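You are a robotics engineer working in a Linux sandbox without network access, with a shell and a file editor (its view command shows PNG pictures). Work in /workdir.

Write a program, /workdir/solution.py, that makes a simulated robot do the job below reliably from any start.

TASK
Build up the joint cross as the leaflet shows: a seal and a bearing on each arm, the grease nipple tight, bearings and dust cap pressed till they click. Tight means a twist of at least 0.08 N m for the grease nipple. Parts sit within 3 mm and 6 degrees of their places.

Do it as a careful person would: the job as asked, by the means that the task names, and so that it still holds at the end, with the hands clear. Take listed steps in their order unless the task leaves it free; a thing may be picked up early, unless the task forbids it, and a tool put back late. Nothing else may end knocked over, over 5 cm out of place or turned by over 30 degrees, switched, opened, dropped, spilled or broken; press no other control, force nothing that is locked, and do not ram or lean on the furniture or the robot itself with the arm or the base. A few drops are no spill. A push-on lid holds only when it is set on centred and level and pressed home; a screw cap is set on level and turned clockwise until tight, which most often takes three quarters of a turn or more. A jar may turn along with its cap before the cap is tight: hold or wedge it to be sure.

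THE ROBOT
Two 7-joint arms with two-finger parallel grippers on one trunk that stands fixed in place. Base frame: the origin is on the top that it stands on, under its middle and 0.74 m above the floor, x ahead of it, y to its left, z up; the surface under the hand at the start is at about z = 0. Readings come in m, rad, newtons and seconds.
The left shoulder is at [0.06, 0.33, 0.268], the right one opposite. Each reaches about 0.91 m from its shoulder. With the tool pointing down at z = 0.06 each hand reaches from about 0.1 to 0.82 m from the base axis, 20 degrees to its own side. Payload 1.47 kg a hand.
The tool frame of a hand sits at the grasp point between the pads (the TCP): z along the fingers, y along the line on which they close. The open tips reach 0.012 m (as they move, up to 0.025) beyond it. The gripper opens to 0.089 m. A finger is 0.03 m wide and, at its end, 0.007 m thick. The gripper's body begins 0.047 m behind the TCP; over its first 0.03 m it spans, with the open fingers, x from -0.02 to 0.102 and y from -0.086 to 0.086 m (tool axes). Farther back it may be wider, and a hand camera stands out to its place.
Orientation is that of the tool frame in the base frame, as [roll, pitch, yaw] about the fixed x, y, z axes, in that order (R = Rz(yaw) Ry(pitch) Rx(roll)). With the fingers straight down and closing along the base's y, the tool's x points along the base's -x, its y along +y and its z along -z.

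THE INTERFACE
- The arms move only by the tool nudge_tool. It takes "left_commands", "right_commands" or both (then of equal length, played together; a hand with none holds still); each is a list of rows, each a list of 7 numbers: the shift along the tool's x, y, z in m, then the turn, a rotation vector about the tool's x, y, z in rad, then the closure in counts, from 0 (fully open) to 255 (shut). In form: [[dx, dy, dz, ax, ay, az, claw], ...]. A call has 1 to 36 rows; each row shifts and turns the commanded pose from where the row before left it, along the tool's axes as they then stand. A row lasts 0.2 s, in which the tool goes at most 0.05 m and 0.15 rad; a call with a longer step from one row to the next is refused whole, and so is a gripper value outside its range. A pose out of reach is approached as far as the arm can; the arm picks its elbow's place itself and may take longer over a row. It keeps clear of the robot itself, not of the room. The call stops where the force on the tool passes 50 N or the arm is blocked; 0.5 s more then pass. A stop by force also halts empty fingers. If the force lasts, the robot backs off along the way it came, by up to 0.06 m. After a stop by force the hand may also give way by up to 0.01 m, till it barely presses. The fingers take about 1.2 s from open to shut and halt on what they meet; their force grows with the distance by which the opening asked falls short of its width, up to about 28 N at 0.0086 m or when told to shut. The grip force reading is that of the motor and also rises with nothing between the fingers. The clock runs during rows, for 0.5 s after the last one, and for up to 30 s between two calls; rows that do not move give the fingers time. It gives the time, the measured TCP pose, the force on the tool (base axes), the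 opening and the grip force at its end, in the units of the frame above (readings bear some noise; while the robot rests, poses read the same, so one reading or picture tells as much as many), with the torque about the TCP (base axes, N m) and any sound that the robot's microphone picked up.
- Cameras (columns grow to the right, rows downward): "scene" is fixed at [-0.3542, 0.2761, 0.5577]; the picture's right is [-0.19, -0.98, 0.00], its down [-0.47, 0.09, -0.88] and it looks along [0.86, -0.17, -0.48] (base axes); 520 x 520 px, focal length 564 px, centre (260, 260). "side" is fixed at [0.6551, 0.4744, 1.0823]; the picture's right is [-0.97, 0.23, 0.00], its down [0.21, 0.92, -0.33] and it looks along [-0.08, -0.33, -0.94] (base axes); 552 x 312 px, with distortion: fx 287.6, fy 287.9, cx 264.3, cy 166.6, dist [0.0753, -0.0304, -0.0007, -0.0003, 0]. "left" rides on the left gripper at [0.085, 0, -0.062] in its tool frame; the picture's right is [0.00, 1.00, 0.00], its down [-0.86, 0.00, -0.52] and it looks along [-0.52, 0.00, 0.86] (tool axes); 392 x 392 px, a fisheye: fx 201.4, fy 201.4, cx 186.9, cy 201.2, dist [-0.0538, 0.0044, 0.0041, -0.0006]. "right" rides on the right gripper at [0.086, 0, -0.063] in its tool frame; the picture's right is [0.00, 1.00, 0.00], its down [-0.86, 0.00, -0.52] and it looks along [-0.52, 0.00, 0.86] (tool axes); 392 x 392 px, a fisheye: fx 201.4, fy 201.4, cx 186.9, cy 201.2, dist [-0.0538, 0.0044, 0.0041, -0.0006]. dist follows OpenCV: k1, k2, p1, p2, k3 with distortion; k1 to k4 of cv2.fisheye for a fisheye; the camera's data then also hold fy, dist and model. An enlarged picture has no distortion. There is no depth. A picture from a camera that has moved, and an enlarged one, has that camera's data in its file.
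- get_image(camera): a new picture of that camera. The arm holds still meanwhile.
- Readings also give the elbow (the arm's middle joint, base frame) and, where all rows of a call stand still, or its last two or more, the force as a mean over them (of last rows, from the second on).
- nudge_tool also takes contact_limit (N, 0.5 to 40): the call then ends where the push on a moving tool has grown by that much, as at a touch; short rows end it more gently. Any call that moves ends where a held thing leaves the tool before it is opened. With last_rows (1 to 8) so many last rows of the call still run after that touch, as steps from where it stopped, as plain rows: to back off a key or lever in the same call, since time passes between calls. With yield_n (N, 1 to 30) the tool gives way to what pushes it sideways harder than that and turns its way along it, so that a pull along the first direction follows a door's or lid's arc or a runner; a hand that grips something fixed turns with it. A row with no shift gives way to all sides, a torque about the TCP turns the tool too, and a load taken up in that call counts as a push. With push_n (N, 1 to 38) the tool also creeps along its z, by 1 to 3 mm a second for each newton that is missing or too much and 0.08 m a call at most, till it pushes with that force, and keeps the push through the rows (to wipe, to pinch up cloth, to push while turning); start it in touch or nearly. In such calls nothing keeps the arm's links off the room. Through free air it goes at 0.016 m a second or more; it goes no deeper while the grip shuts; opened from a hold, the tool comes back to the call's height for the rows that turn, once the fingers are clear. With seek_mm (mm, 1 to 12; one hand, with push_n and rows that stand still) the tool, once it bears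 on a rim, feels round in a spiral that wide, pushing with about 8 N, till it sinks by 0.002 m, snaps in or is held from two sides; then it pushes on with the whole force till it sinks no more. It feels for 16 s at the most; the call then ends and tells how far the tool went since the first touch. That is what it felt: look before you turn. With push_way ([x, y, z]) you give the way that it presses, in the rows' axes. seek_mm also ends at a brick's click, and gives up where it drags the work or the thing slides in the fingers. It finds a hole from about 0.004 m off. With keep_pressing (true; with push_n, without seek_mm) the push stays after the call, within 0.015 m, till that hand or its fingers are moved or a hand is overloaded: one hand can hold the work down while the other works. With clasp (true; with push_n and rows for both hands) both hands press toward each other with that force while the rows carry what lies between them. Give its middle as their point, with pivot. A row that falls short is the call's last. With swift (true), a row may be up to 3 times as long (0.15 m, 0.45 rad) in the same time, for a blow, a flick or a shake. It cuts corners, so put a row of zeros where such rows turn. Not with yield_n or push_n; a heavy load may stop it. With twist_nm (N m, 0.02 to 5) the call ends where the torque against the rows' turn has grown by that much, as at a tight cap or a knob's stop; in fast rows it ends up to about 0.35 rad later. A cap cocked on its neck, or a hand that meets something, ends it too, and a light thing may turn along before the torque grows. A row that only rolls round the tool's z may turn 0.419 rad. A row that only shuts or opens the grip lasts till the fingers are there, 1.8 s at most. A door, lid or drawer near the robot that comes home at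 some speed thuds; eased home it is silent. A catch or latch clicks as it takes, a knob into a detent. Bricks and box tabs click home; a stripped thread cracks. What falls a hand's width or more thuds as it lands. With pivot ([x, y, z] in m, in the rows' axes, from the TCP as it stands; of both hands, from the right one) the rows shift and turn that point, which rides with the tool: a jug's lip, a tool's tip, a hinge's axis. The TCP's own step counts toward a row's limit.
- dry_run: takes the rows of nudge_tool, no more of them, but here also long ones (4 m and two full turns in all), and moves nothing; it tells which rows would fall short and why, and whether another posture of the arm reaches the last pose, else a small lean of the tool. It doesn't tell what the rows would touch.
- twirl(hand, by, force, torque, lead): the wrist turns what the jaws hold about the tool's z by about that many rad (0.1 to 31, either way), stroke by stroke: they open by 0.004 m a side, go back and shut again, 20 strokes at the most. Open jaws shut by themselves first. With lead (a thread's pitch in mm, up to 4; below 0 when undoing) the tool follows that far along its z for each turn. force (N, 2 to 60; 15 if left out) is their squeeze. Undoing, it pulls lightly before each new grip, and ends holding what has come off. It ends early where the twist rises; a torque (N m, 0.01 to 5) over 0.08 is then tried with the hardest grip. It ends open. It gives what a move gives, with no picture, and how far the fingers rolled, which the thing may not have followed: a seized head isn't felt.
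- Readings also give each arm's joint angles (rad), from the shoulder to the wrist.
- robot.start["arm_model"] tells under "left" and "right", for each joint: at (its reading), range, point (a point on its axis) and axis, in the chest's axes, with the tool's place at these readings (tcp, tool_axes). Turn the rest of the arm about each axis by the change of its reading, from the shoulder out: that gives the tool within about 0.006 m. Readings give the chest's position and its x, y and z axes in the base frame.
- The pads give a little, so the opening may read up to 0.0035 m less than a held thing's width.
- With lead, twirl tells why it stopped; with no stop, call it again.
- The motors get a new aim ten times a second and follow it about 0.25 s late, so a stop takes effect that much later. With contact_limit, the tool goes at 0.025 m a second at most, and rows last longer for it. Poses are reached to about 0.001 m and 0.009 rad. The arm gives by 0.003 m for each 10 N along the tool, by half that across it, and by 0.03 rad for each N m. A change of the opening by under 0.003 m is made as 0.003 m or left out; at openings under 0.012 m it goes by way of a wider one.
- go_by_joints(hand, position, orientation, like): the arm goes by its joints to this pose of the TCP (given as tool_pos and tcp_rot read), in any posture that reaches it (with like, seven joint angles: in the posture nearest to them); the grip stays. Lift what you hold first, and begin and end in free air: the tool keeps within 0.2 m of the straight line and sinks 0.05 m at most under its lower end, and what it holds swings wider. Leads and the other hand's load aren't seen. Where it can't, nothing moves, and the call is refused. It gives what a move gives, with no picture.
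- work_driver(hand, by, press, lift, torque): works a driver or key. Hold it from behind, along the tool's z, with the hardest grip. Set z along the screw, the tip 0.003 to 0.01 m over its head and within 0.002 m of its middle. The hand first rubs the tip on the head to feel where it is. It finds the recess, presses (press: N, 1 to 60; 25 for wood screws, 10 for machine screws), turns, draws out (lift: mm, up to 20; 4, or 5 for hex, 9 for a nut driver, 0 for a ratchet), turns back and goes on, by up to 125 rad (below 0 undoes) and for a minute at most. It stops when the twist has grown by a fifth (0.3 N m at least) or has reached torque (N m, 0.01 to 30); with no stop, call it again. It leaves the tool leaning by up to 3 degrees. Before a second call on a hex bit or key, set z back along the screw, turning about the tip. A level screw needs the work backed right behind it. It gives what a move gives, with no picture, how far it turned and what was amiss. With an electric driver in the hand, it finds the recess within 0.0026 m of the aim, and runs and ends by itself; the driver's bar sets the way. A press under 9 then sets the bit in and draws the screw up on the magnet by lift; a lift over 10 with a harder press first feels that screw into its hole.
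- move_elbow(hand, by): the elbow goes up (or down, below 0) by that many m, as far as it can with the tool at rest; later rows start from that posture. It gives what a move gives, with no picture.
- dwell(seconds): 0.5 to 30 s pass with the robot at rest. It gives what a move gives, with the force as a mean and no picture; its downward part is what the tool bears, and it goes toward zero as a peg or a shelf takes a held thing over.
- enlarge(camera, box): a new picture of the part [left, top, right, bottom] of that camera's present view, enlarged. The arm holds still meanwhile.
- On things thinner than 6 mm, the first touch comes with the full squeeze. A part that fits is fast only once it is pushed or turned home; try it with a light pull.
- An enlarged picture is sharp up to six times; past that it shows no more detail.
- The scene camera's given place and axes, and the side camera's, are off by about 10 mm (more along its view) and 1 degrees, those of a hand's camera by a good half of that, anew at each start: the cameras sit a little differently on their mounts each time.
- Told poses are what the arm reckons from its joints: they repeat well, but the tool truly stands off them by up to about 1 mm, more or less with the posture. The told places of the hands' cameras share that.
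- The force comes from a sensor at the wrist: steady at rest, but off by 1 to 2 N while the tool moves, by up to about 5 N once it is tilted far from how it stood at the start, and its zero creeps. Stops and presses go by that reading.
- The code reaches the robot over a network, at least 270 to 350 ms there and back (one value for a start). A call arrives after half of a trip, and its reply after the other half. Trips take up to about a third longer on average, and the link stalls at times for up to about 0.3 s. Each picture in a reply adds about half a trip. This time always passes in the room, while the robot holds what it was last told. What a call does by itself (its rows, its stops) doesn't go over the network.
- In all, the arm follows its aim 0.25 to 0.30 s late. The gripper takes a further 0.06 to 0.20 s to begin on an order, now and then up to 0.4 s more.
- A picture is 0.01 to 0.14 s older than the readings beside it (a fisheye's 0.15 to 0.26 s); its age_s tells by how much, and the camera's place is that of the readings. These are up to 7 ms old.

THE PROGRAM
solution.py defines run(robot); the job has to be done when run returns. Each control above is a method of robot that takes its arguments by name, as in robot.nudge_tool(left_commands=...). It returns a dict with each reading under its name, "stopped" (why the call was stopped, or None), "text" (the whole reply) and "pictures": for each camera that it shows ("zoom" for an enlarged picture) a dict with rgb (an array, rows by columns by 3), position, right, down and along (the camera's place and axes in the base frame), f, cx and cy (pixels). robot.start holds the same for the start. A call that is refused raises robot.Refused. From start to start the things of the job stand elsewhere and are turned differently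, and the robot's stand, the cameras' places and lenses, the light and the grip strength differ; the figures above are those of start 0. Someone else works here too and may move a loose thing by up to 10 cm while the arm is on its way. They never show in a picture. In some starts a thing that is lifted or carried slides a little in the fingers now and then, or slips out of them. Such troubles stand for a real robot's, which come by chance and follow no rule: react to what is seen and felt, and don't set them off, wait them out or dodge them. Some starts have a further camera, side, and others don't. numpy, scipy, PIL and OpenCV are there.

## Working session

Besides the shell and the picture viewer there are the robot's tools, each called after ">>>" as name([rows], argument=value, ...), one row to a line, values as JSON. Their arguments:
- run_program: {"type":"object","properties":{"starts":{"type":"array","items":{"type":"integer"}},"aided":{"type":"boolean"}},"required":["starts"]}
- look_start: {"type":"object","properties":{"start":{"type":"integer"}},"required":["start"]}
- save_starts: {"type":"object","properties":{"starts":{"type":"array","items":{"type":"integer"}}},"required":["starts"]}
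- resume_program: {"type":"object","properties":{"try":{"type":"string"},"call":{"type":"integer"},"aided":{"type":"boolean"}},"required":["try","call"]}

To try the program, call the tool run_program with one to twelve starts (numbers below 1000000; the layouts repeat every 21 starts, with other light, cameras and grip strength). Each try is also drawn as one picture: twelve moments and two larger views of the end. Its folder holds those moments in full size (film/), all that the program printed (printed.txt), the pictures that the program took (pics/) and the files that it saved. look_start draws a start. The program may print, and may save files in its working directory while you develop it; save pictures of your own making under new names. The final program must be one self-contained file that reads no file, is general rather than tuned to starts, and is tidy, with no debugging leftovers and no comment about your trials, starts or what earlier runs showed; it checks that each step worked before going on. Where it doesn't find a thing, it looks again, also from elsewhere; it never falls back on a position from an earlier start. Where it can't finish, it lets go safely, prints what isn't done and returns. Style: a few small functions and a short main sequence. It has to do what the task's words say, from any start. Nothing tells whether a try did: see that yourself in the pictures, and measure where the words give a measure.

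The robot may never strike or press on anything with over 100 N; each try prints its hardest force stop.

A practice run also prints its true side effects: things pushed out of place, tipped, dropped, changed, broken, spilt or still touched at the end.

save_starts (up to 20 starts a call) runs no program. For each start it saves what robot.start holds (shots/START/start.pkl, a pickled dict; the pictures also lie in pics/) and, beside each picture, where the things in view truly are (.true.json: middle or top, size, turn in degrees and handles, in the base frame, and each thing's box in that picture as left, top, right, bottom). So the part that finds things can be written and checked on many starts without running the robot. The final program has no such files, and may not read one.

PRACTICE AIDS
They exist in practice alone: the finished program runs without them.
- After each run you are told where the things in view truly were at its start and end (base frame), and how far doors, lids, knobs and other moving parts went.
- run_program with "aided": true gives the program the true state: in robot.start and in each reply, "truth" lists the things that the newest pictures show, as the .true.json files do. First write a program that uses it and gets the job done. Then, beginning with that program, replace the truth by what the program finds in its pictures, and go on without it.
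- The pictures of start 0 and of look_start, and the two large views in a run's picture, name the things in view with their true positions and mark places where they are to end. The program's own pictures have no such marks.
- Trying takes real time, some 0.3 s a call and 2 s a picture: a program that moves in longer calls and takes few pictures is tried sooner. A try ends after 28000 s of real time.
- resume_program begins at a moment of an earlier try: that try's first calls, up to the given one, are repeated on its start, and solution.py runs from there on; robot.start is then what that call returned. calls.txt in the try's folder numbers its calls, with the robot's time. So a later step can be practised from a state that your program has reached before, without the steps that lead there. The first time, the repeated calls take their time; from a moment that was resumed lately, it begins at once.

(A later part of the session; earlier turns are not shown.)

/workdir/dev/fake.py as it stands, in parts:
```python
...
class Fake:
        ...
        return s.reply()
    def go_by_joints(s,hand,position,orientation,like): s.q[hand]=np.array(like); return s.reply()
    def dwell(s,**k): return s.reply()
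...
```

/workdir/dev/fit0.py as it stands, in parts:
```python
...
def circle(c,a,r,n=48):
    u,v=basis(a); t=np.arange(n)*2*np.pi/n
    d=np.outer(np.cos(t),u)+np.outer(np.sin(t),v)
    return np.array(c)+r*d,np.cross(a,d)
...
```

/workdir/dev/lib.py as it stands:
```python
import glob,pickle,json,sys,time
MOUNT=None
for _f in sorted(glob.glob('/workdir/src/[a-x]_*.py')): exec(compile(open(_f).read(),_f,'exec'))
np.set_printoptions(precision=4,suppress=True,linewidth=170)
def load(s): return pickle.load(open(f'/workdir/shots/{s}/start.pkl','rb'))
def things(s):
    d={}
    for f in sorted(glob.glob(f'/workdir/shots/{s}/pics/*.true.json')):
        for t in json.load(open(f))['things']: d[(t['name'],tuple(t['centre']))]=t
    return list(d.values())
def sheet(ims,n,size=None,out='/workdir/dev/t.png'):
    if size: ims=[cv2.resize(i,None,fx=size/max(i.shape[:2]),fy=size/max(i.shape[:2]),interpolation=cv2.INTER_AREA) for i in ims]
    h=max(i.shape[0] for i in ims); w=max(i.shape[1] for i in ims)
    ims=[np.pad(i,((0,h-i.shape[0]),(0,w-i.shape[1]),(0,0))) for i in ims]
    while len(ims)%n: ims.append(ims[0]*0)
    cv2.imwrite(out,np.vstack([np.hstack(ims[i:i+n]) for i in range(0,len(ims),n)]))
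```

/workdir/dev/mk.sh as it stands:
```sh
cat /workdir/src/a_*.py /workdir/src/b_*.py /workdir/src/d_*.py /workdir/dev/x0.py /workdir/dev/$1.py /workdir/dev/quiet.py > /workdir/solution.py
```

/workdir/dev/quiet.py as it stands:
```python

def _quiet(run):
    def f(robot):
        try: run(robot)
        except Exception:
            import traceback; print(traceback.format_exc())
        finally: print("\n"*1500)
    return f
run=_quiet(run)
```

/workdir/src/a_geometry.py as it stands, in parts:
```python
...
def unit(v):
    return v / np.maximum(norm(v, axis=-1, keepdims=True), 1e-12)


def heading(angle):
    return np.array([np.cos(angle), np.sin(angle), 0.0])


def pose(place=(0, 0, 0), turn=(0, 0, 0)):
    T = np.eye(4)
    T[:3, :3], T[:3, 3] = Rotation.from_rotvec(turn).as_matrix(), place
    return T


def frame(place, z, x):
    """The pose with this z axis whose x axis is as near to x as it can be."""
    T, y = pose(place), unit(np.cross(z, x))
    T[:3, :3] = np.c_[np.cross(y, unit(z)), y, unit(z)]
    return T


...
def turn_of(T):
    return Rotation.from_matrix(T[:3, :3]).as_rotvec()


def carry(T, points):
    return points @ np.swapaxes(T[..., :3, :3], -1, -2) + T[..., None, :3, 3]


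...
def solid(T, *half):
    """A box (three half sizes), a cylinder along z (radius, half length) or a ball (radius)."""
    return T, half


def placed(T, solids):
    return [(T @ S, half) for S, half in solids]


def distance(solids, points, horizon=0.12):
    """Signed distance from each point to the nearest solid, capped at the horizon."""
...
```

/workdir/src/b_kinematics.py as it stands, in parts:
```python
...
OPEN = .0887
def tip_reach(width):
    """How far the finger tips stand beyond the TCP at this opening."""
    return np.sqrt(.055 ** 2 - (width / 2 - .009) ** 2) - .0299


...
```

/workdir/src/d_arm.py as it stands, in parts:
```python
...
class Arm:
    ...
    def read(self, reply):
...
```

View /workdir/dev/t.png

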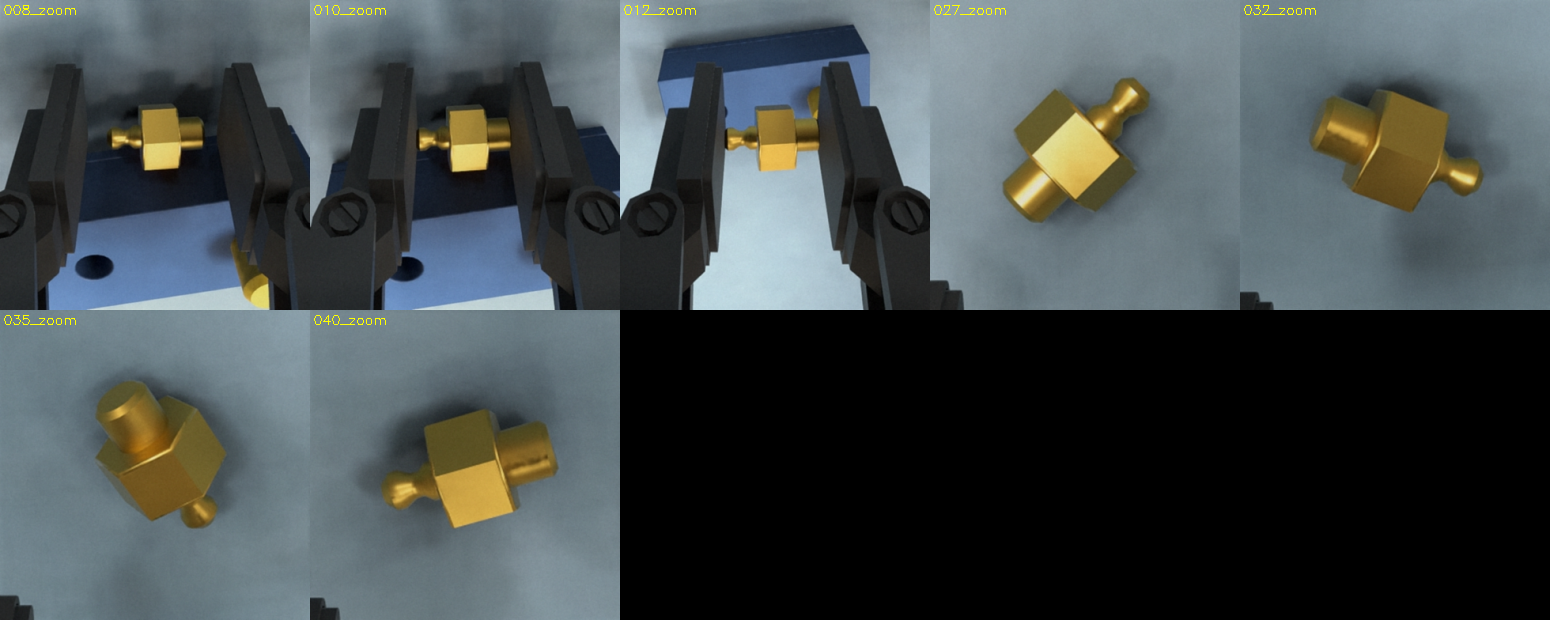

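```bash
cd /workdir
cat > src/c_vision.py <<'EOF'


# ---------------------------------------------------------------- seeing

MOUNT = frame([.0855, 0, -.0625], [-.5175, 0, .8557], Y)
BENCH, BLUE, GREEN, RED, YELLOW, PALE, DARK, SAND = range(8)


def ramp(value, width):
    return np.clip(.5 + value / width, 0, 1)


class View:
    """A picture with its camera. One from a hand camera is placed by the tool's pose and the mount."""

    def __init__(self, picture, arm=None):
        self.data, self.arm = picture, arm
        self.light = np.log(cv2.GaussianBlur(picture['rgb'].astype('f4'), (0, 0), .7) + 10)
        self.size = np.array(self.light.shape[1::-1])
        self.depth, self.classes, self.fingers = np.full(self.light.shape[:2], 9, 'f4'), None, []
        if arm:
            self.tool, tip, side = arm.pose, tip_reach(arm.width), arm.width / 2
            self.fingers = placed(arm.pose, [solid(pose([0, s * (side + .0065), tip - .04]), .016, .007, .041) for s in (1, -1)])

    def camera(self):
        return self.tool @ self.arm.mount if self.arm else frame(self.data['position'], self.data['along'], self.data['right'])

    def project(self, points, camera=None):
        """Pixels of the points, and their distances (infinite for those outside the picture)."""
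        data, camera = self.data, self.camera() if camera is None else camera
        v = (points - camera[:3, 3]) @ camera[:3, :3]
        off = np.maximum(np.hypot(v[..., 0], v[..., 1]), 1e-9)
        angle, k = np.arctan2(off, v[..., 2]), data.get('dist', (0, 0))
        r = angle if data.get('model') == 'fisheye' else np.tan(np.minimum(angle, 1.1))
        pixels = v[..., :2] * (data['f'] * r * (1 + k[0] * r ** 2 + k[1] * r ** 4) / off)[..., None] + [data['cx'] - .5, data['cy'] - .5]
        inside = (angle < 1.0) & ((pixels > 2) & (pixels < self.size - 3)).all(-1)
        return pixels, np.where(inside, np.hypot(off, v[..., 2]), np.inf)

    def hide(self, middles, radii):
        """Marks what lies behind these balls as unseen."""
        far = norm(middles - self.camera()[:3, 3], axis=1)
        ahead = (middles - self.camera()[:3, 3]) @ self.camera()[:3, 2] > .3 * far
        for pixel, d, r in zip(self.project(middles[ahead])[0], far[ahead], radii[ahead]):
            if d > 1.2 * r:
                cover = np.full_like(self.depth, 9)
                cv2.circle(cover, pixel.astype(int).tolist(), int(self.data['f'] * np.arcsin(r / d)) + 2, d, -1)
                np.minimum(self.depth, cover, out=self.depth)

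    def colours(self):
        """How much each pixel is of each colour class, judged against the bench's own blue."""
        if self.classes is None:
            r, g, b = np.moveaxis(self.light, -1, 0)
            tint = np.dstack([r - g, b - g, g])
            bluish = tint[(b - r > .09) & (g - r > .05) & (b - g > -.03) & (g > 4.3)]
            bench = np.median(bluish, 0) if len(bluish) > 500 else [-.16, .1, 4.9]
            u, v, light = np.moveaxis(tint - np.float32(bench), -1, 0)
            self.classes = np.dstack([
                ramp(.11 - np.hypot(u, v), .07) * ramp(light + .6, .3), ramp(v - u - .22, .2) * ramp(v - .08, .1),
                ramp(-u - v - .25, .2) * ramp(.08 - u, .1), ramp(u + .45 * v - .28, .2),
                ramp(-v - .62, .2) * ramp(.28 - u - .45 * v, .2) * ramp(u - .1, .1),
                ramp(u - .1, .08) * ramp(light + .1, .3), ramp(-light - .5, .4), ramp(u - v - .62, .2) * ramp(light + .1, .3)])
        return self.classes


def marks(colour, weight, points):
    """Points of a thing at which a colour is expected (or, with a weight below 0, is not)."""
    points = np.reshape(points, (-1, 3))
    return np.c_[points, np.full(len(points), colour), np.full(len(points), weight / len(points))]


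def grid(xs, ys, zs):
    return np.array(list(product(*map(np.atleast_1d, (xs, ys, zs)))), float)


def likeness(views, pattern, poses):
    """How well the views show a pattern of marks at each pose: at most the sum of its good weights."""
    points, colour = carry(poses, pattern[:, :3]), pattern[:, 3].astype(int)
    total, seen = 0, .3
    for view in views:
        pixels, far = view.project(points)
        column, row = np.moveaxis(np.clip(pixels + .5, 0, view.size - 1).astype(int), -1, 0)
        weight = (far < view.depth[row, column]) * np.minimum(1 / far ** 2, 12)
        total, seen = total + weight * view.colours()[row, column, colour], seen + weight
    return total / seen @ pattern[:, 4]


def search(views, pattern, places, step, turns=24, rest=np.eye(4)):
    """The pose on the bench, near one of the places, at which the pattern fits best, and its likeness."""
    def poses(tried):
        T = np.tile(np.eye(4), (len(tried), 1, 1))
        T[:, :3, :3], T[:, :2, 3] = Rotation.from_rotvec(tried[:, 2:] * Z).as_matrix(), tried[:, :2]
        return T @ rest

    if not len(places):
        return rest, -1
    random, spread = np.random.default_rng(0), np.array([step, step, 2 * np.pi / turns])
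    tried = np.c_[np.repeat(np.array(places)[:, :2], turns, 0), np.tile(np.arange(turns) * spread[2], len(places))]
    for shrink in (.5, .35, .2, .1, .05, 0):
        scores = np.concatenate([likeness(views, pattern, poses(part))
                                 for part in np.array_split(tried, len(tried) * len(pattern) // 200000 + 1)])
        best = tried[np.argsort(-scores)[:30]]
        tried = np.vstack([best, np.repeat(best, 20, 0) + random.normal(size=(20 * len(best), 3)) * spread * shrink])
    return poses(best[:1])[0], scores.max()


class Turned:
    """A turned body for edge fitting: a closed profile of (radius, z) points swept round z."""

    def __init__(self, profile, facets=36, at=np.eye(4), scale=(1, 1, 1), smooth=False, edges=True):
        profile, self.facets = np.array(profile, float), facets
        self.to_own = inv(at @ np.diag([*scale, 1]))
        self.cell = np.ptp(profile, axis=0) / 100
        self.corner = profile.min(0) - 5 * self.cell
        section = cv2.fillPoly(np.zeros((111, 111), 'u1'), [np.round((profile - self.corner) / self.cell).astype('i4')], 1)
        self.section = cv2.erode(section, np.ones((3, 3), 'u1')) > 0
        around = np.array([heading((k + .5) * 2 * np.pi / facets) for k in range(facets)])
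        mesh = carry(inv(self.to_own), profile[:, :1, None] * around + profile[:, 1:, None] * Z)
        along, across = np.roll(mesh, -1, 0) - mesh, np.roll(mesh, -1, 1) - mesh
        normals = unit(np.cross(across + np.roll(across, -1, 0), along))
        self.edges = np.zeros((0, 13))
        for i, k, (way, leg, sharp) in product(range(len(profile) * edges), range(facets), ((0, across, not smooth), (1, along, facets < 9))):
            length, other = norm(leg[i, k]), normals[i, k - 1] if way else normals[i - 1, k]
            if length > 1e-4 and profile[i, 0] + way * profile[(i + 1) % len(profile), 0] > 0:
                n = min(int(length / .003) + 1, 14)
                points = mesh[i, k] + np.outer(np.arange(n) + .5, leg[i, k] / n)
                self.edges = np.vstack([self.edges, np.c_[points, np.tile(np.r_[unit(leg[i, k]), normals[i, k], other, sharp], (n, 1))]])

    def contains(self, points):
        x, y, z = np.moveaxis(carry(self.to_own, points), -1, 0)
        half = np.pi / self.facets
        radius = np.hypot(x, y) * np.cos((np.arctan2(y, x) + half) % (2 * half) - half) / np.cos(half)
        i, j = np.moveaxis(np.clip(np.round((np.stack([radius, z], -1) - self.corner) / self.cell), 0, 110).astype(int), -1, 0)
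        return self.section[j, i]


def outline(model, T, view, camera, blockers):
    """Points and tangents, in the model's frame, of the creases and silhouettes that a view shows."""
    edges, eye = np.vstack([body.edges for body in model]), carry(inv(T), camera[None, :3, 3])[0]
    ray = unit(eye - edges[:, :3])
    one, two = (edges[:, 6:9] * ray).sum(1) > 0, (edges[:, 9:12] * ray).sum(1) > 0
    keep = ((one != two) | (one & two & (edges[:, 12] > 0))) & (np.abs((edges[:, 3:6] * ray).sum(1)) < .96)
    edges, ray = edges[keep], ray[keep]
    sight = edges[:, None, :3] + ray[:, None] * np.r_[.0012, .0025, .004:.1:.0025][:, None]
    hidden = distance(view.fingers + list(blockers), carry(T, sight), .001) < 0
    for body in model:
        hidden |= body.contains(sight)
    edges = edges[~hidden.any(1) & (carry(T, edges[:, :3])[:, 2] > -.001)]
    edges = edges[np.isfinite(view.project(carry(T, edges[:, :3]), camera)[1])]
    return edges[:, :3], edges[:, 3:6]


def nearest_edges(view, camera, points, tangents, span):
    """For each point: the pixel of the likeliest edge within `span` m, the normal, the strength, the scale."""
    pixels, far = view.project(points, camera)
    along = unit(view.project(points + 1e-4 * tangents, camera)[0] - pixels)
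    normal, scale = along[:, ::-1] * [-1, 1], view.data['f'] / np.median(far)
    span = max(span * scale, 1.6)
    steps = np.arange(-int(2 * span) - 3, int(2 * span) + 4) / 2
    line = (pixels[:, None] + normal[:, None] * steps[:, None]).astype('f4')
    profile = sum(cv2.remap(view.light, line + np.float32(k * along[:, None]), None, cv2.INTER_LINEAR,
                            borderMode=cv2.BORDER_REPLICATE) for k in (-1.5, 0, 1.5)) / 3
    slope = norm(profile[:, 2:] - profile[:, :-2], axis=2)
    peaks = slope[:, 1:-1] * (slope[:, 1:-1] >= np.maximum(slope[:, 2:], slope[:, :-2]))
    best, each = np.argmax(np.sqrt(peaks) * np.exp(-.6 * (steps[2:-2] / span) ** 2), 1), np.arange(len(points))
    a, b, c = (slope[each, best + k] for k in range(3))
    shift = steps[2:-2][best] + np.clip(.25 * (a - c) / np.minimum(a - 2 * b + c, -1e-6), -.5, .5)
    return pixels + normal * shift[:, None], normal, np.clip((peaks[each, best] - .025) / .08, 0, 1), scale


def fit(model, T, views, slack, blockers=(), mount_slack=0, spans=(.003, .002, .0012, .0007, .0005)):
    """Moves a model, by about `slack` along and round its own axes, till its edges lie on those seen.

    With `mount_slack`, the hand camera's mount is moved too. Gives the pose, the mount's change and
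    the share of the outline that was found.
    """
    prior = np.r_[slack, np.zeros(6) + mount_slack]
    free, x, found = prior > 0, np.zeros(12), 0

    def unpack(values):
        x[free] = values * prior[free]
        return T @ pose(x[:3], x[3:6]), pose(x[6:9], x[9:])

    def misses(values):
        place, change = unpack(values)
        return np.concatenate([((view.project(carry(place, points), view.camera() @ change)[0] - pixels) * normal).sum(1)
                               * weight / max(1, .0002 * scale) for view, points, pixels, normal, weight, scale in seen] + [values])

    values = np.zeros(free.sum())
    for span in spans:
        (place, change), seen = unpack(values), []
        for view in views:
            points, tangents = outline(model, place, view, view.camera() @ change, blockers)
            if len(points) > 5:
                seen.append((view, points, *nearest_edges(view, view.camera() @ change, carry(place, points), tangents @ place[:3, :3].T, span)))
        if not seen:
            break
        result = least_squares(misses, values, loss='cauchy', f_scale=max(.5, span / .001), max_nfev=10)
        values, weight = result.x, np.concatenate([item[4] for item in seen])
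        found = np.mean((np.abs(result.fun[:len(weight)]) < 1.2 * weight) * np.minimum(2 * weight, 1))
    return *unpack(values), found
EOF
cat > src/e_parts.py <<'EOF'


# ---------------------------------------------------------------- the things of the job

def rod(radius, low, high, **how):
    return Turned([(0, low), (radius, low), (radius, high), (0, high)], **how)


def block(length, width, low, high, **how):
    return rod(.5 ** .5, low, high, facets=4, scale=(length, width, 1), **how)


def loop(radius, z, n=16):
    return np.array([radius * heading(2 * np.pi * k / n) + z * Z for k in range(n)])


AXIS_Z, TOP_Z = .078, .112
TRUNNIONS = [frame(AXIS_Z * Z, -heading(np.pi / 4 + k * np.pi / 2), Z) for k in range(4)]
CROSS = [Turned([(0, -.075), (.0205, -.075), (.0205, -.046), (.0265, -.046), (.0265, -.025), (0, -.025)], at=T) for T in TRUNNIONS]
CROSS += [block(.15, .15, 0, .01), rod(.005, .11, TOP_Z, facets=20), rod(.025, .01, .05, edges=False),
          Turned([(.041 * np.sin(a), AXIS_Z - .0335 * np.cos(a)) for a in np.linspace(0, np.pi, 12)], edges=False)]
SEAL = [Turned([(.0223, -.005), (.028, -.005), (.028, .005), (.0223, .005)])]
BEARING = [Turned([(0, -.0135), (.0296, -.0135), (.0296, -.0025), (.0296, .0135), (.025, .0135), (0, .0135)])]
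NIPPLE = [rod(.0098, -.005, .005, facets=6), rod(.0048, .004, .014, facets=24),
          Turned([(0, -.015), (.002, -.0147), (.0031, -.0135), (.0035, -.012), (.003, -.0102), (.002, -.0085), (.0032, -.006), (0, -.004)], 24, smooth=True)]
CAP = [rod(.007, -.0075, .0075, facets=24)]
HOLDER = [block(.09, .04, 0, .026)]
EOF
cat >> dev/lib.py <<'EOF'
class Dummy:
    def __init__(s,T,w,mount): s.pose,s.width,s.mount=T,w,mount
def overlay(view,items,scale=1.,blockers=()):
    im=cv2.resize(view.data['rgb'][:,:,::-1],None,fx=scale,fy=scale,interpolation=cv2.INTER_CUBIC)
    for model,T in items:
        P,_=outline(model,T,view,view.camera(),blockers)
        for u in (view.project(carry(T,P))[0]+.5)*scale-.5: cv2.circle(im,tuple(int(round(a*16)) for a in u),12,(255,0,255),-1,cv2.LINE_AA,4)
    return im
M0=pose([0.0936,-0.005,-0.0742],[-0.4326,-0.4097,1.5234])
EOF
cat > /tmp/a.py <<'EOF'
import sys; sys.path.insert(0,'/workdir/dev')
t0=__import__('time').time()
from lib import *
print('load',time.time()-t0)
log=pickle.load(open('runs/011_start0/log.pkl','rb'))
V=[View(p,Dummy(p['tool'],p['w'],M0)) for p in log if p['tag']=='nipple']
T=frame([.27,.2,.0085],heading(np.radians(169)),Z); t=time.time()
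T,_,f=fit(NIPPLE,T,V,[.001,.004,.004,.1,.02,.02]); print(T,f,time.time()-t)
ims=[overlay(v,[(NIPPLE,T)]) for v in V]
for v in V:
    T1,_,f=fit(NIPPLE,T@pose([0,.001,-.001],[.1,0,0]),[v],[0,.004,.004,.1,0,0]); print((T1-T)[:3,3]*1000,turn_of(inv(T)@T1),f)
log=[p for p in pickle.load(open('runs/004_start0/log.pkl','rb')) if 'tp' in p]; A=Dummy(None,OPEN,MOUNT); V=[]
for p in log: A.pose=pose(p['tp']); A.pose[:3,:3]=p['tR']; V.append(View(p,A))
A.mount=M0; T=pose([.3689,.0451,0]); t=time.time(); V=[v for v in V if v.data.get('model')!='fisheye']
T,ch,f=fit(CROSS,T,V,[.005,.005,.002,.005,.005,.05],mount_slack=[.006,.006,.01,.015,.015,.015]); print(len(V),T[:3,3],turn_of(T),ch[:3,3],turn_of(ch),f,time.time()-t)
A.mount=M0@ch
sheet(ims+[overlay(v,[(CROSS,T)]) for v in V[:4]],4)
EOF
sed -i 's/^MOUNT=None//' dev/lib.py; python /tmp/a.py
```

```text
load 0.5610425472259521
[[-0.0356  0.1924 -0.9807  0.2699]
 [ 0.0052  0.9813  0.1924  0.2014]
 [ 0.9994  0.0018 -0.0359  0.0084]
 [ 0.      0.      0.      1.    ]] 0.6227907 0.10805010795593262
[-0.2433  0.1124 -0.0093] [ 0.0049 -0.      0.    ] 0.6289014
[ 0.1827 -0.4057  0.0086] [ 0.0208  0.     -0.    ] 0.68779355
[-0.0647  0.0458 -0.0025] [ 0.0068  0.     -0.    ] 0.71534014
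[ 0.0144 -0.0499  0.0008] [-0.017  0.    -0.   ] 0.7237226
20 [0.3689 0.0452 0.0004] [0.0016 0.0003 0.0006] [-0.0003 -0.0001 -0.0026] [-0.0012  0.0015 -0.0007] 0.6384905 3.119422197341919
```

View /workdir/dev/t.png

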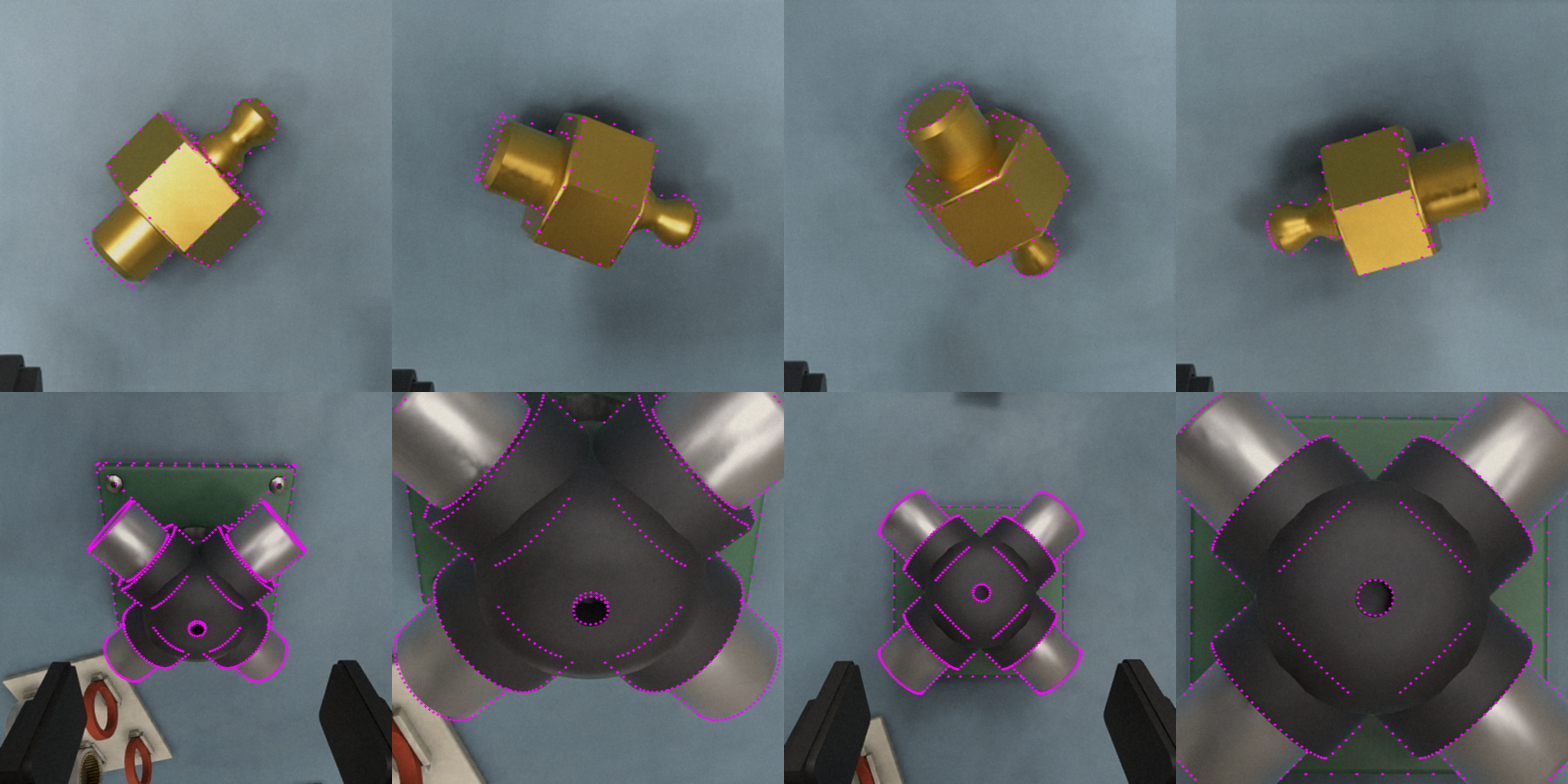

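```bash
cd /workdir; cat > dev/dims.py <<'EOF'
import sys; sys.path.insert(0,'/workdir/dev')
from lib import *
def old(f,tag=None):
    A=Dummy(None,OPEN,M0); V=[]
    for p in pickle.load(open(f,'rb')):
        if 'tp' in p and (tag is None or p.get('tag')==tag) and p.get('model')!='fisheye': A.pose=pose(p['tp']); A.pose[:3,:3]=p['tR']; A.width=p.get('w',OPEN); V.append(View(p,A))
    return V
def tune(build,x,names,T,V,slack,ms=0,blockers=()):
    x=np.array(x,float)
    for it in range(5):
        model=build(x); T,ch,f=fit(model,T,V,slack,blockers,mount_slack=ms,spans=(.002,.001,.0006) if it==0 else (.0008,.0005)); V[0].arm.mount=V[0].arm.mount@ch
        E=np.vstack([b.edges for b in model]); D=[]
        for k in range(len(x)):
            E2=np.vstack([b.edges for b in build(x+1e-7*np.eye(len(x))[k])]); D.append((E2-E)[:,:3]/1e-7 if len(E2)==len(E) else 0*E[:,:3])
        D=np.array(D); A=[];B=[]
        for v in V:
            P,t=outline(model,T,v,v.camera(),blockers); idx=cdist(P,E[:,:3]).argmin(1)
            px,n,w,sc=nearest_edges(v,v.camera(),carry(T,P),t@T[:3,:3].T,.0012 if it<2 else .0006); u=v.project(carry(T,P))[0]
            r=((px-u)*n).sum(1)/sc; w=w/(1+(r/.0004)**2)
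            cols=[D[k,idx] for k in range(len(x))]+[np.tile(e,(len(P),1)) for e in np.eye(3)*(np.array(slack[:3])>0)]
            A.append(np.array([((v.project(carry(T,P+1e-5*c))[0]-u)*n).sum(1)/sc/1e-5*w for c in cols]).T); B.append(r*w)
        A=np.vstack(A); x+=np.linalg.solve(A.T@A+.5*np.eye(A.shape[1]),A.T@np.concatenate(B))[:len(x)]
    print(dict(zip(names.split(),(x*1000).round(2).tolist())),T[:3,3],'found',f); return build(x),T
if __name__=='__main__':
    A=Dummy(None,0,M0); V=[]
    for p in pickle.load(open('runs/011_start0/log.pkl','rb')):
        if p['tag']=='nipple': A.pose,A.width=p['tool'],p['w']; V.append(View(p,A))
    def nip(x): return [rod(x[0],-x[1],x[1],facets=6),Turned([(0,.002),(x[2],.002),(x[2],x[3]),(x[4],x[5]),(0,x[5])],24),Turned([(0,-x[6]),(x[7],-x[6]),(x[8],-.0138),(x[9],-.012),(x[10],-.0102),(x[11],-.0085),(x[12],-.006),(0,-.004)],24,smooth=True)]
    m,T=tune(nip,[.0098,.005,.0048,.012,.004,.013,.015,.002,.0031,.0035,.003,.002,.0032],'hexr hexh thr c0 rend tend top r0 r1 r2 r3 r4 r5',frame([.27,.2014,.0085],heading(np.radians(169)),Z),V,[.001,.004,.004,.1,.02,.02])
    ims=[overlay(v,[(m,T)]) for v in V[:2]]
    V=old('runs/004_start0/log.pkl')
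    def cr(x):
        TT=[frame(.078*Z,-heading(np.pi/4+k*np.pi/2),Z) for k in range(4)]
        return [Turned([(0,-x[0]),(x[1],-x[0]),(x[2],-x[3]),(x[2],-x[4]),(x[5],-x[4]),(x[5],-.005),(0,-.005)],at=T) for T in TT]+[block(x[6],x[6],0,x[7]),rod(x[8],.105,x[9],facets=20)]+CROSS[-2:]
    m,T=tune(cr,[.075,.019,.0205,.0735,.046,.0265,.15,.01,.005,.112],'end rend r ch sh rs plate ph hole top',pose([.3689,.0451,0]),V,[.005,.005,.002,.005,.005,.05],[.006,.006,.01,.015,.015,.015]); M1=V[0].arm.mount; print(M1[:3,3],turn_of(M1))
    ims+=[overlay(v,[(m,T)]) for v in V[:2]]
    B=[solid(pose([.59,-.07,0]),.2,.2,.016)]
    V=old('runs/006_start0/log.pkl','seal'); V[0].arm.mount=M1
    m,T=tune(lambda x:[Turned([(x[0],-x[2]),(x[1],-x[2]),(x[1],x[2]),(x[0],x[2])])],[.0223,.028,.005],'ri ro h',frame([.5303,-.0519,.037],heading(np.radians(108)),Z),V,[.002,.003,.003,.05,.02,0],blockers=B)
    ims+=[overlay(v,[(m,T)],blockers=B) for v in V[:2]]
    V=old('runs/006_start0/log.pkl','bearing'); V[0].arm.mount=M1
    m,T=tune(lambda x:[Turned([(0,-x[0]),(x[1],-x[0]),(x[1],x[2]),(x[1],x[0]),(x[3],x[0]),(0,x[0])])],[.0135,.0296,-.0025,.025],'h r groove race',frame([.554,-.1231,.0377],heading(np.radians(108)),Z),V,[.002,.003,.003,.05,.02,0],blockers=B)
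    ims+=[overlay(v,[(m,T)],blockers=B) for v in V[:2]]
    sheet(ims,4)
EOF
python dev/dims.py
```

```text
{'hexr': 9.75, 'hexh': 5.14, 'thr': 4.74, 'c0': 12.29, 'rend': 3.73, 'tend': 13.33, 'top': 15.5, 'r0': 1.75, 'r1': 3.26, 'r2': 2.99, 'r3': 2.09, 'r4': 2.37, 'r5': 3.98} [0.2694 0.2015 0.0086] found 0.7694907
{'end': 75.48, 'rend': 18.85, 'r': 20.5, 'ch': 73.56, 'sh': 46.0, 'rs': 26.5, 'plate': 149.59, 'ph': 10.53, 'hole': 4.97, 'top': 112.35} [0.3688 0.0453 0.0004] found 0.74566746
[ 0.0943 -0.0052 -0.0762] [-0.4325 -0.4079  1.5243]
{'ri': 22.45, 'ro': 28.3, 'h': 4.99} [ 0.5303 -0.0518  0.0373] found 0.66237456
{'h': 13.27, 'r': 29.86, 'groove': -2.94, 'race': 25.13} [ 0.5542 -0.1238  0.0381] found 0.6216341
```

View /workdir/dev/t.png

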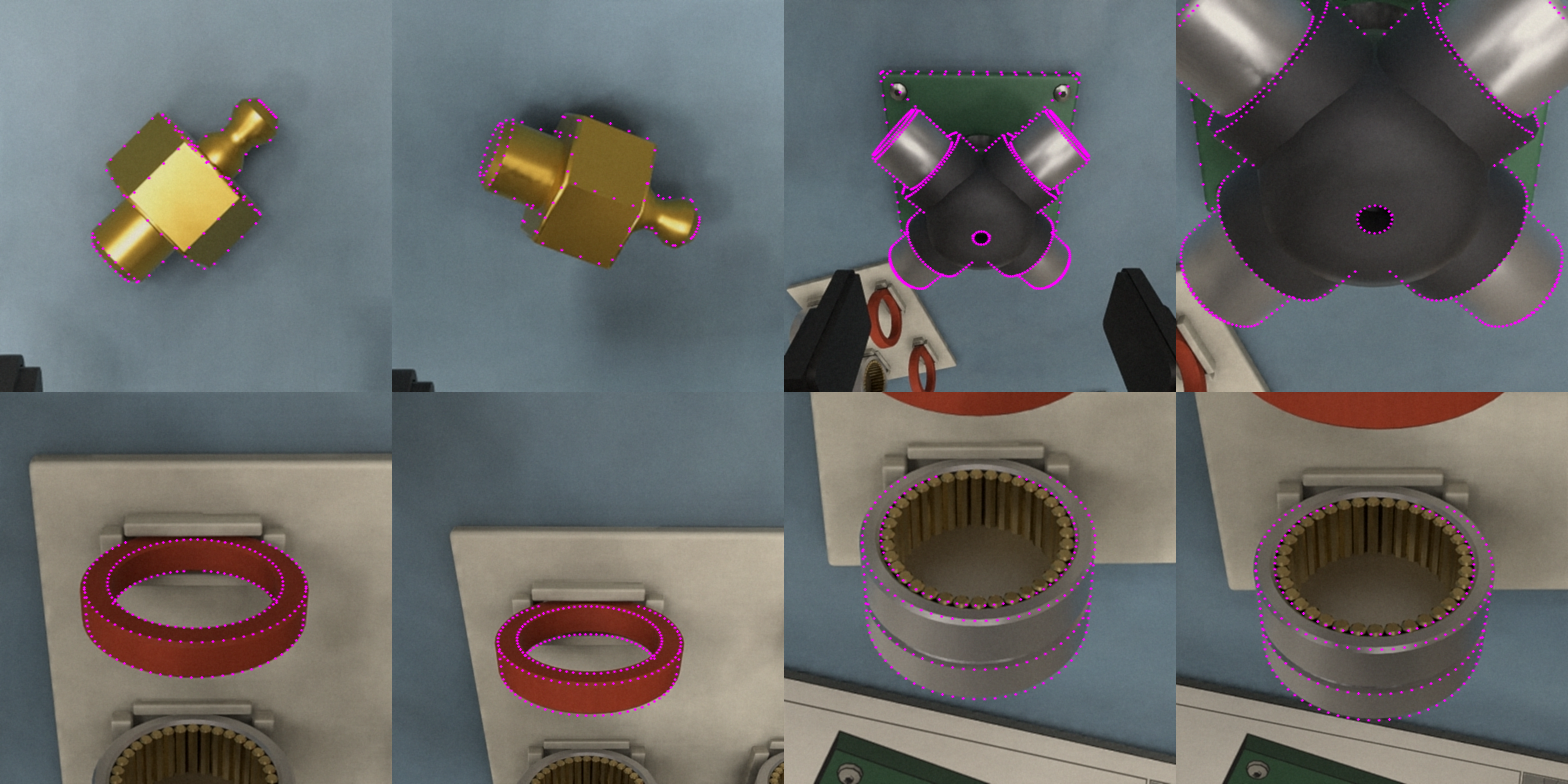

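```bash
cd /workdir; python - <<'EOF'
s=open('src/c_vision.py').read()
s=s.replace("""        self.light = np.log(cv2.GaussianBlur(picture['rgb'].astype('f4'), (0, 0), .7) + 10)""","""        self.light = cv2.GaussianBlur(picture['rgb'].astype('f4'), (0, 0), .7) + 10""")
s=s.replace("r, g, b = np.moveaxis(self.light, -1, 0)","r, g, b = np.moveaxis(np.log(self.light), -1, 0)")
s=s.replace("slope = norm(profile[:, 2:] - profile[:, :-2], axis=2)\n","slope = norm(profile[:, 2:] - profile[:, :-2], axis=2) / profile.mean((1, 2))[:, None]\n")
open('src/c_vision.py','w').write(s)
EOF
python dev/dims.py; cat > /tmp/a.py <<'EOF'
import sys; sys.path.insert(0,'/workdir/dev')
from dims import *
V=old('runs/004_start0/log.pkl')
print([(round(float(np.degrees(np.arccos(-v.tool[2,2])))),round(float(norm(v.camera()[:3,3]-[.369,.045,.078])),2),int(v.data['f'])) for v in V])
V=old('runs/006_start0/log.pkl','finger'); print([v.data['w'] for v in V])
for v in V:
    w=v.data['w']; tip=tip_reach(w); v.fingers=[]
    F=[block(.03,.0065,tip-.0105,tip,at=pose([0,s*(w/2+.00325),0])) for s in (1,-1)]
    T,_,f=fit(F,v.tool,[v],[.003,.003,.003,0,0,0],spans=(.002,.001,.0005)); print(w,(inv(v.tool)@T)[:3,3]*1000,f); v.ov=overlay(v,[(F,T)])
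sheet([v.ov for v in V[:4]],4)
EOF
python /tmp/a.py
```

```text
{'hexr': 9.76, 'hexh': 5.15, 'thr': 4.75, 'c0': 12.29, 'rend': 3.76, 'tend': 13.35, 'top': 15.54, 'r0': 1.78, 'r1': 3.3, 'r2': 3.07, 'r3': 2.05, 'r4': 2.4, 'r5': 4.08} [0.2694 0.2015 0.0086] found 0.7548169
{'end': 75.47, 'rend': 18.79, 'r': 20.5, 'ch': 73.45, 'sh': 46.0, 'rs': 26.5, 'plate': 149.8, 'ph': 10.24, 'hole': 5.13, 'top': 112.37} [0.3689 0.0452 0.0003] found 0.74986506
[ 0.0943 -0.0052 -0.0759] [-0.4328 -0.4086  1.5236]
{'ri': 22.38, 'ro': 28.34, 'h': 5.02} [ 0.5303 -0.0518  0.0373] found 0.66541207
{'h': 13.26, 'r': 29.86, 'groove': -3.02, 'race': 25.1} [ 0.5543 -0.1237  0.0379] found 0.63955307
[(0, 0.23, 333), (0, 0.23, 704), (31, 0.23, 335), (31, 0.23, 703), (0, 0.23, 332), (0, 0.23, 704), (14, 0.23, 334), (14, 0.23, 697), (21, 0.23, 335), (21, 0.23, 729), (2, 0.23, 332), (2, 0.23, 706), (15, 0.23, 335), (15, 0.23, 723), (2, 0.23, 335), (2, 0.23, 713), (32, 0.23, 332), (32, 0.23, 752), (43, 0.21, 289), (43, 0.21, 696)]
[0.0887, 0.0589, 0.0299, 0.0107, 0.0]
0.0887 [ 0.9074  0.0983 -1.5093] 0.35061818
0.0589 [ 0.9928  0.0648 -1.1481] 0.35594627
0.0299 [ 0.8177  0.158  -0.3299] 0.328995
0.0107 [-2.199  -0.086   0.5506] 0.3132211
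0.0 [-3.5147  0.239   2.1517] 0.42109284
```

View /workdir/dev/t.png

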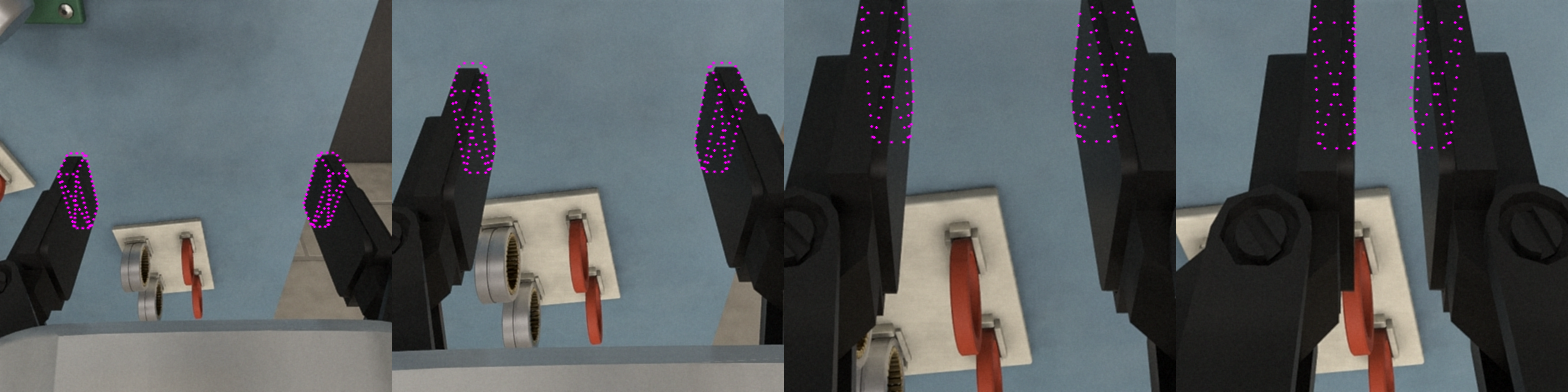

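```bash
cd /workdir; cat > /tmp/a.py <<'EOF'
import sys; sys.path.insert(0,'/workdir/dev')
from dims import *
print([(p.get('tag'),int(p['f'])) for p in pickle.load(open('runs/006_start0/log.pkl','rb'))])
V=old('runs/004_start0/log.pkl')[1::2]+old('runs/006_start0/log.pkl','cross')
for v in V: v.arm=V[0].arm
print([(round(float(np.degrees(np.arccos(-v.tool[2,2])))),round(float(norm(v.camera()[:3,3]-[.369,.045,.078])),2),int(v.data['f'])) for v in V])
def cr(x):
    TT=[frame(.078*Z,-heading(np.pi/4+k*np.pi/2),Z) for k in range(4)]
    return [Turned([(0,-x[0]),(x[1],-x[0]),(x[2],-x[3]),(x[2],-x[4]),(x[5],-x[4]),(x[5],-.005),(0,-.005)],at=T) for T in TT]+[block(x[6],x[6],0,x[7]),rod(x[8],.105,x[9],facets=20)]+CROSS[-2:]
x0=[.0755,.0188,.02051,.0735,.04602,.02653,.1498,.0102,.0051,.1123]
for s in (1,):
    m,T=tune(cr,x0,'end rend r ch sh rs plate ph hole top',pose([.3689,.0451,0]),V,[.005,.005,.002,.005,.005,.05],[.006,.006,.01,.015,.015,.015]); M1=V[0].arm.mount; print(M1[:3,3],turn_of(M1))
for v in V:
    T1,_,f=fit(m,T,[v],[.003,.003,.003,0,0,.01],spans=(.001,.0005)); print(((T1-T)[:3,3]*1000).round(2),round(float(f),2),round(float(norm(v.camera()[:3,3]-[.369,.045,.078])),2))
EOF
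python /tmp/a.py
```

```text
[('cross', 734), ('cross', 476), ('cross', 237), ('cross', 235), ('cross', 200), ('cross', 155), ('cross', 599), ('finger', 296), ('finger', 460), ('finger', 737), ('finger', 737), ('finger', 737), ('bearing', 962), ('seal', 833), ('cradle', 283), ('bearing', 786), ('seal', 484), ('cradle', 141), ('bearing', 605), ('seal', 697), ('cradle', 244), ('bearing', 792), ('seal', 697), ('cradle', 271), ('bearing', 745), ('seal', 697), ('cradle', 127)]
[(0, 0.23, 704), (31, 0.23, 703), (0, 0.23, 704), (14, 0.23, 697), (21, 0.23, 729), (2, 0.23, 706), (15, 0.23, 723), (2, 0.23, 713), (32, 0.23, 752), (43, 0.21, 696), (0, 0.41, 734), (14, 0.33, 476), (14, 0.18, 237), (0, 0.18, 235), (0, 0.2, 200), (14, 0.19, 155), (14, 0.34, 599)]
{'end': 75.41, 'rend': 18.63, 'r': 20.67, 'ch': 73.28, 'sh': 45.98, 'rs': 26.31, 'plate': 150.19, 'ph': 9.46, 'hole': 5.17, 'top': 112.27} [0.3689 0.0451 0.0007] found 0.77584946
[ 0.0942 -0.0051 -0.0759] [-0.4326 -0.4093  1.5238]
[-0.05  0.01  0.01] 0.84 0.23
[ 0.1  -0.24  0.09] 0.86 0.23
[-0.16  0.25 -0.24] 0.84 0.23
[ 0.03 -0.18  0.11] 0.78 0.23
[-0.24  0.45 -0.28] 0.84 0.23
[-0.12  0.12 -0.34] 0.81 0.23
[ 0.08 -0.13  0.21] 0.84 0.23
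[-0.13  0.07 -0.  ] 0.82 0.23
[-0.03 -0.37  0.34] 0.72 0.23
[-1.38  0.1  -0.66] 0.72 0.22
[ 0.91 -0.09 -0.6 ] 0.76 0.41
[ 0.01 -0.07 -0.17] 0.86 0.33
[-0.09 -0.13  0.33] 0.92 0.18
[-0.05  0.09  0.13] 0.88 0.18
[-0.57 -0.06  0.46] 0.89 0.21
[-0.43  0.11 -0.06] 0.9 0.19
[ 0.35 -0.07 -0.02] 0.85 0.34
```

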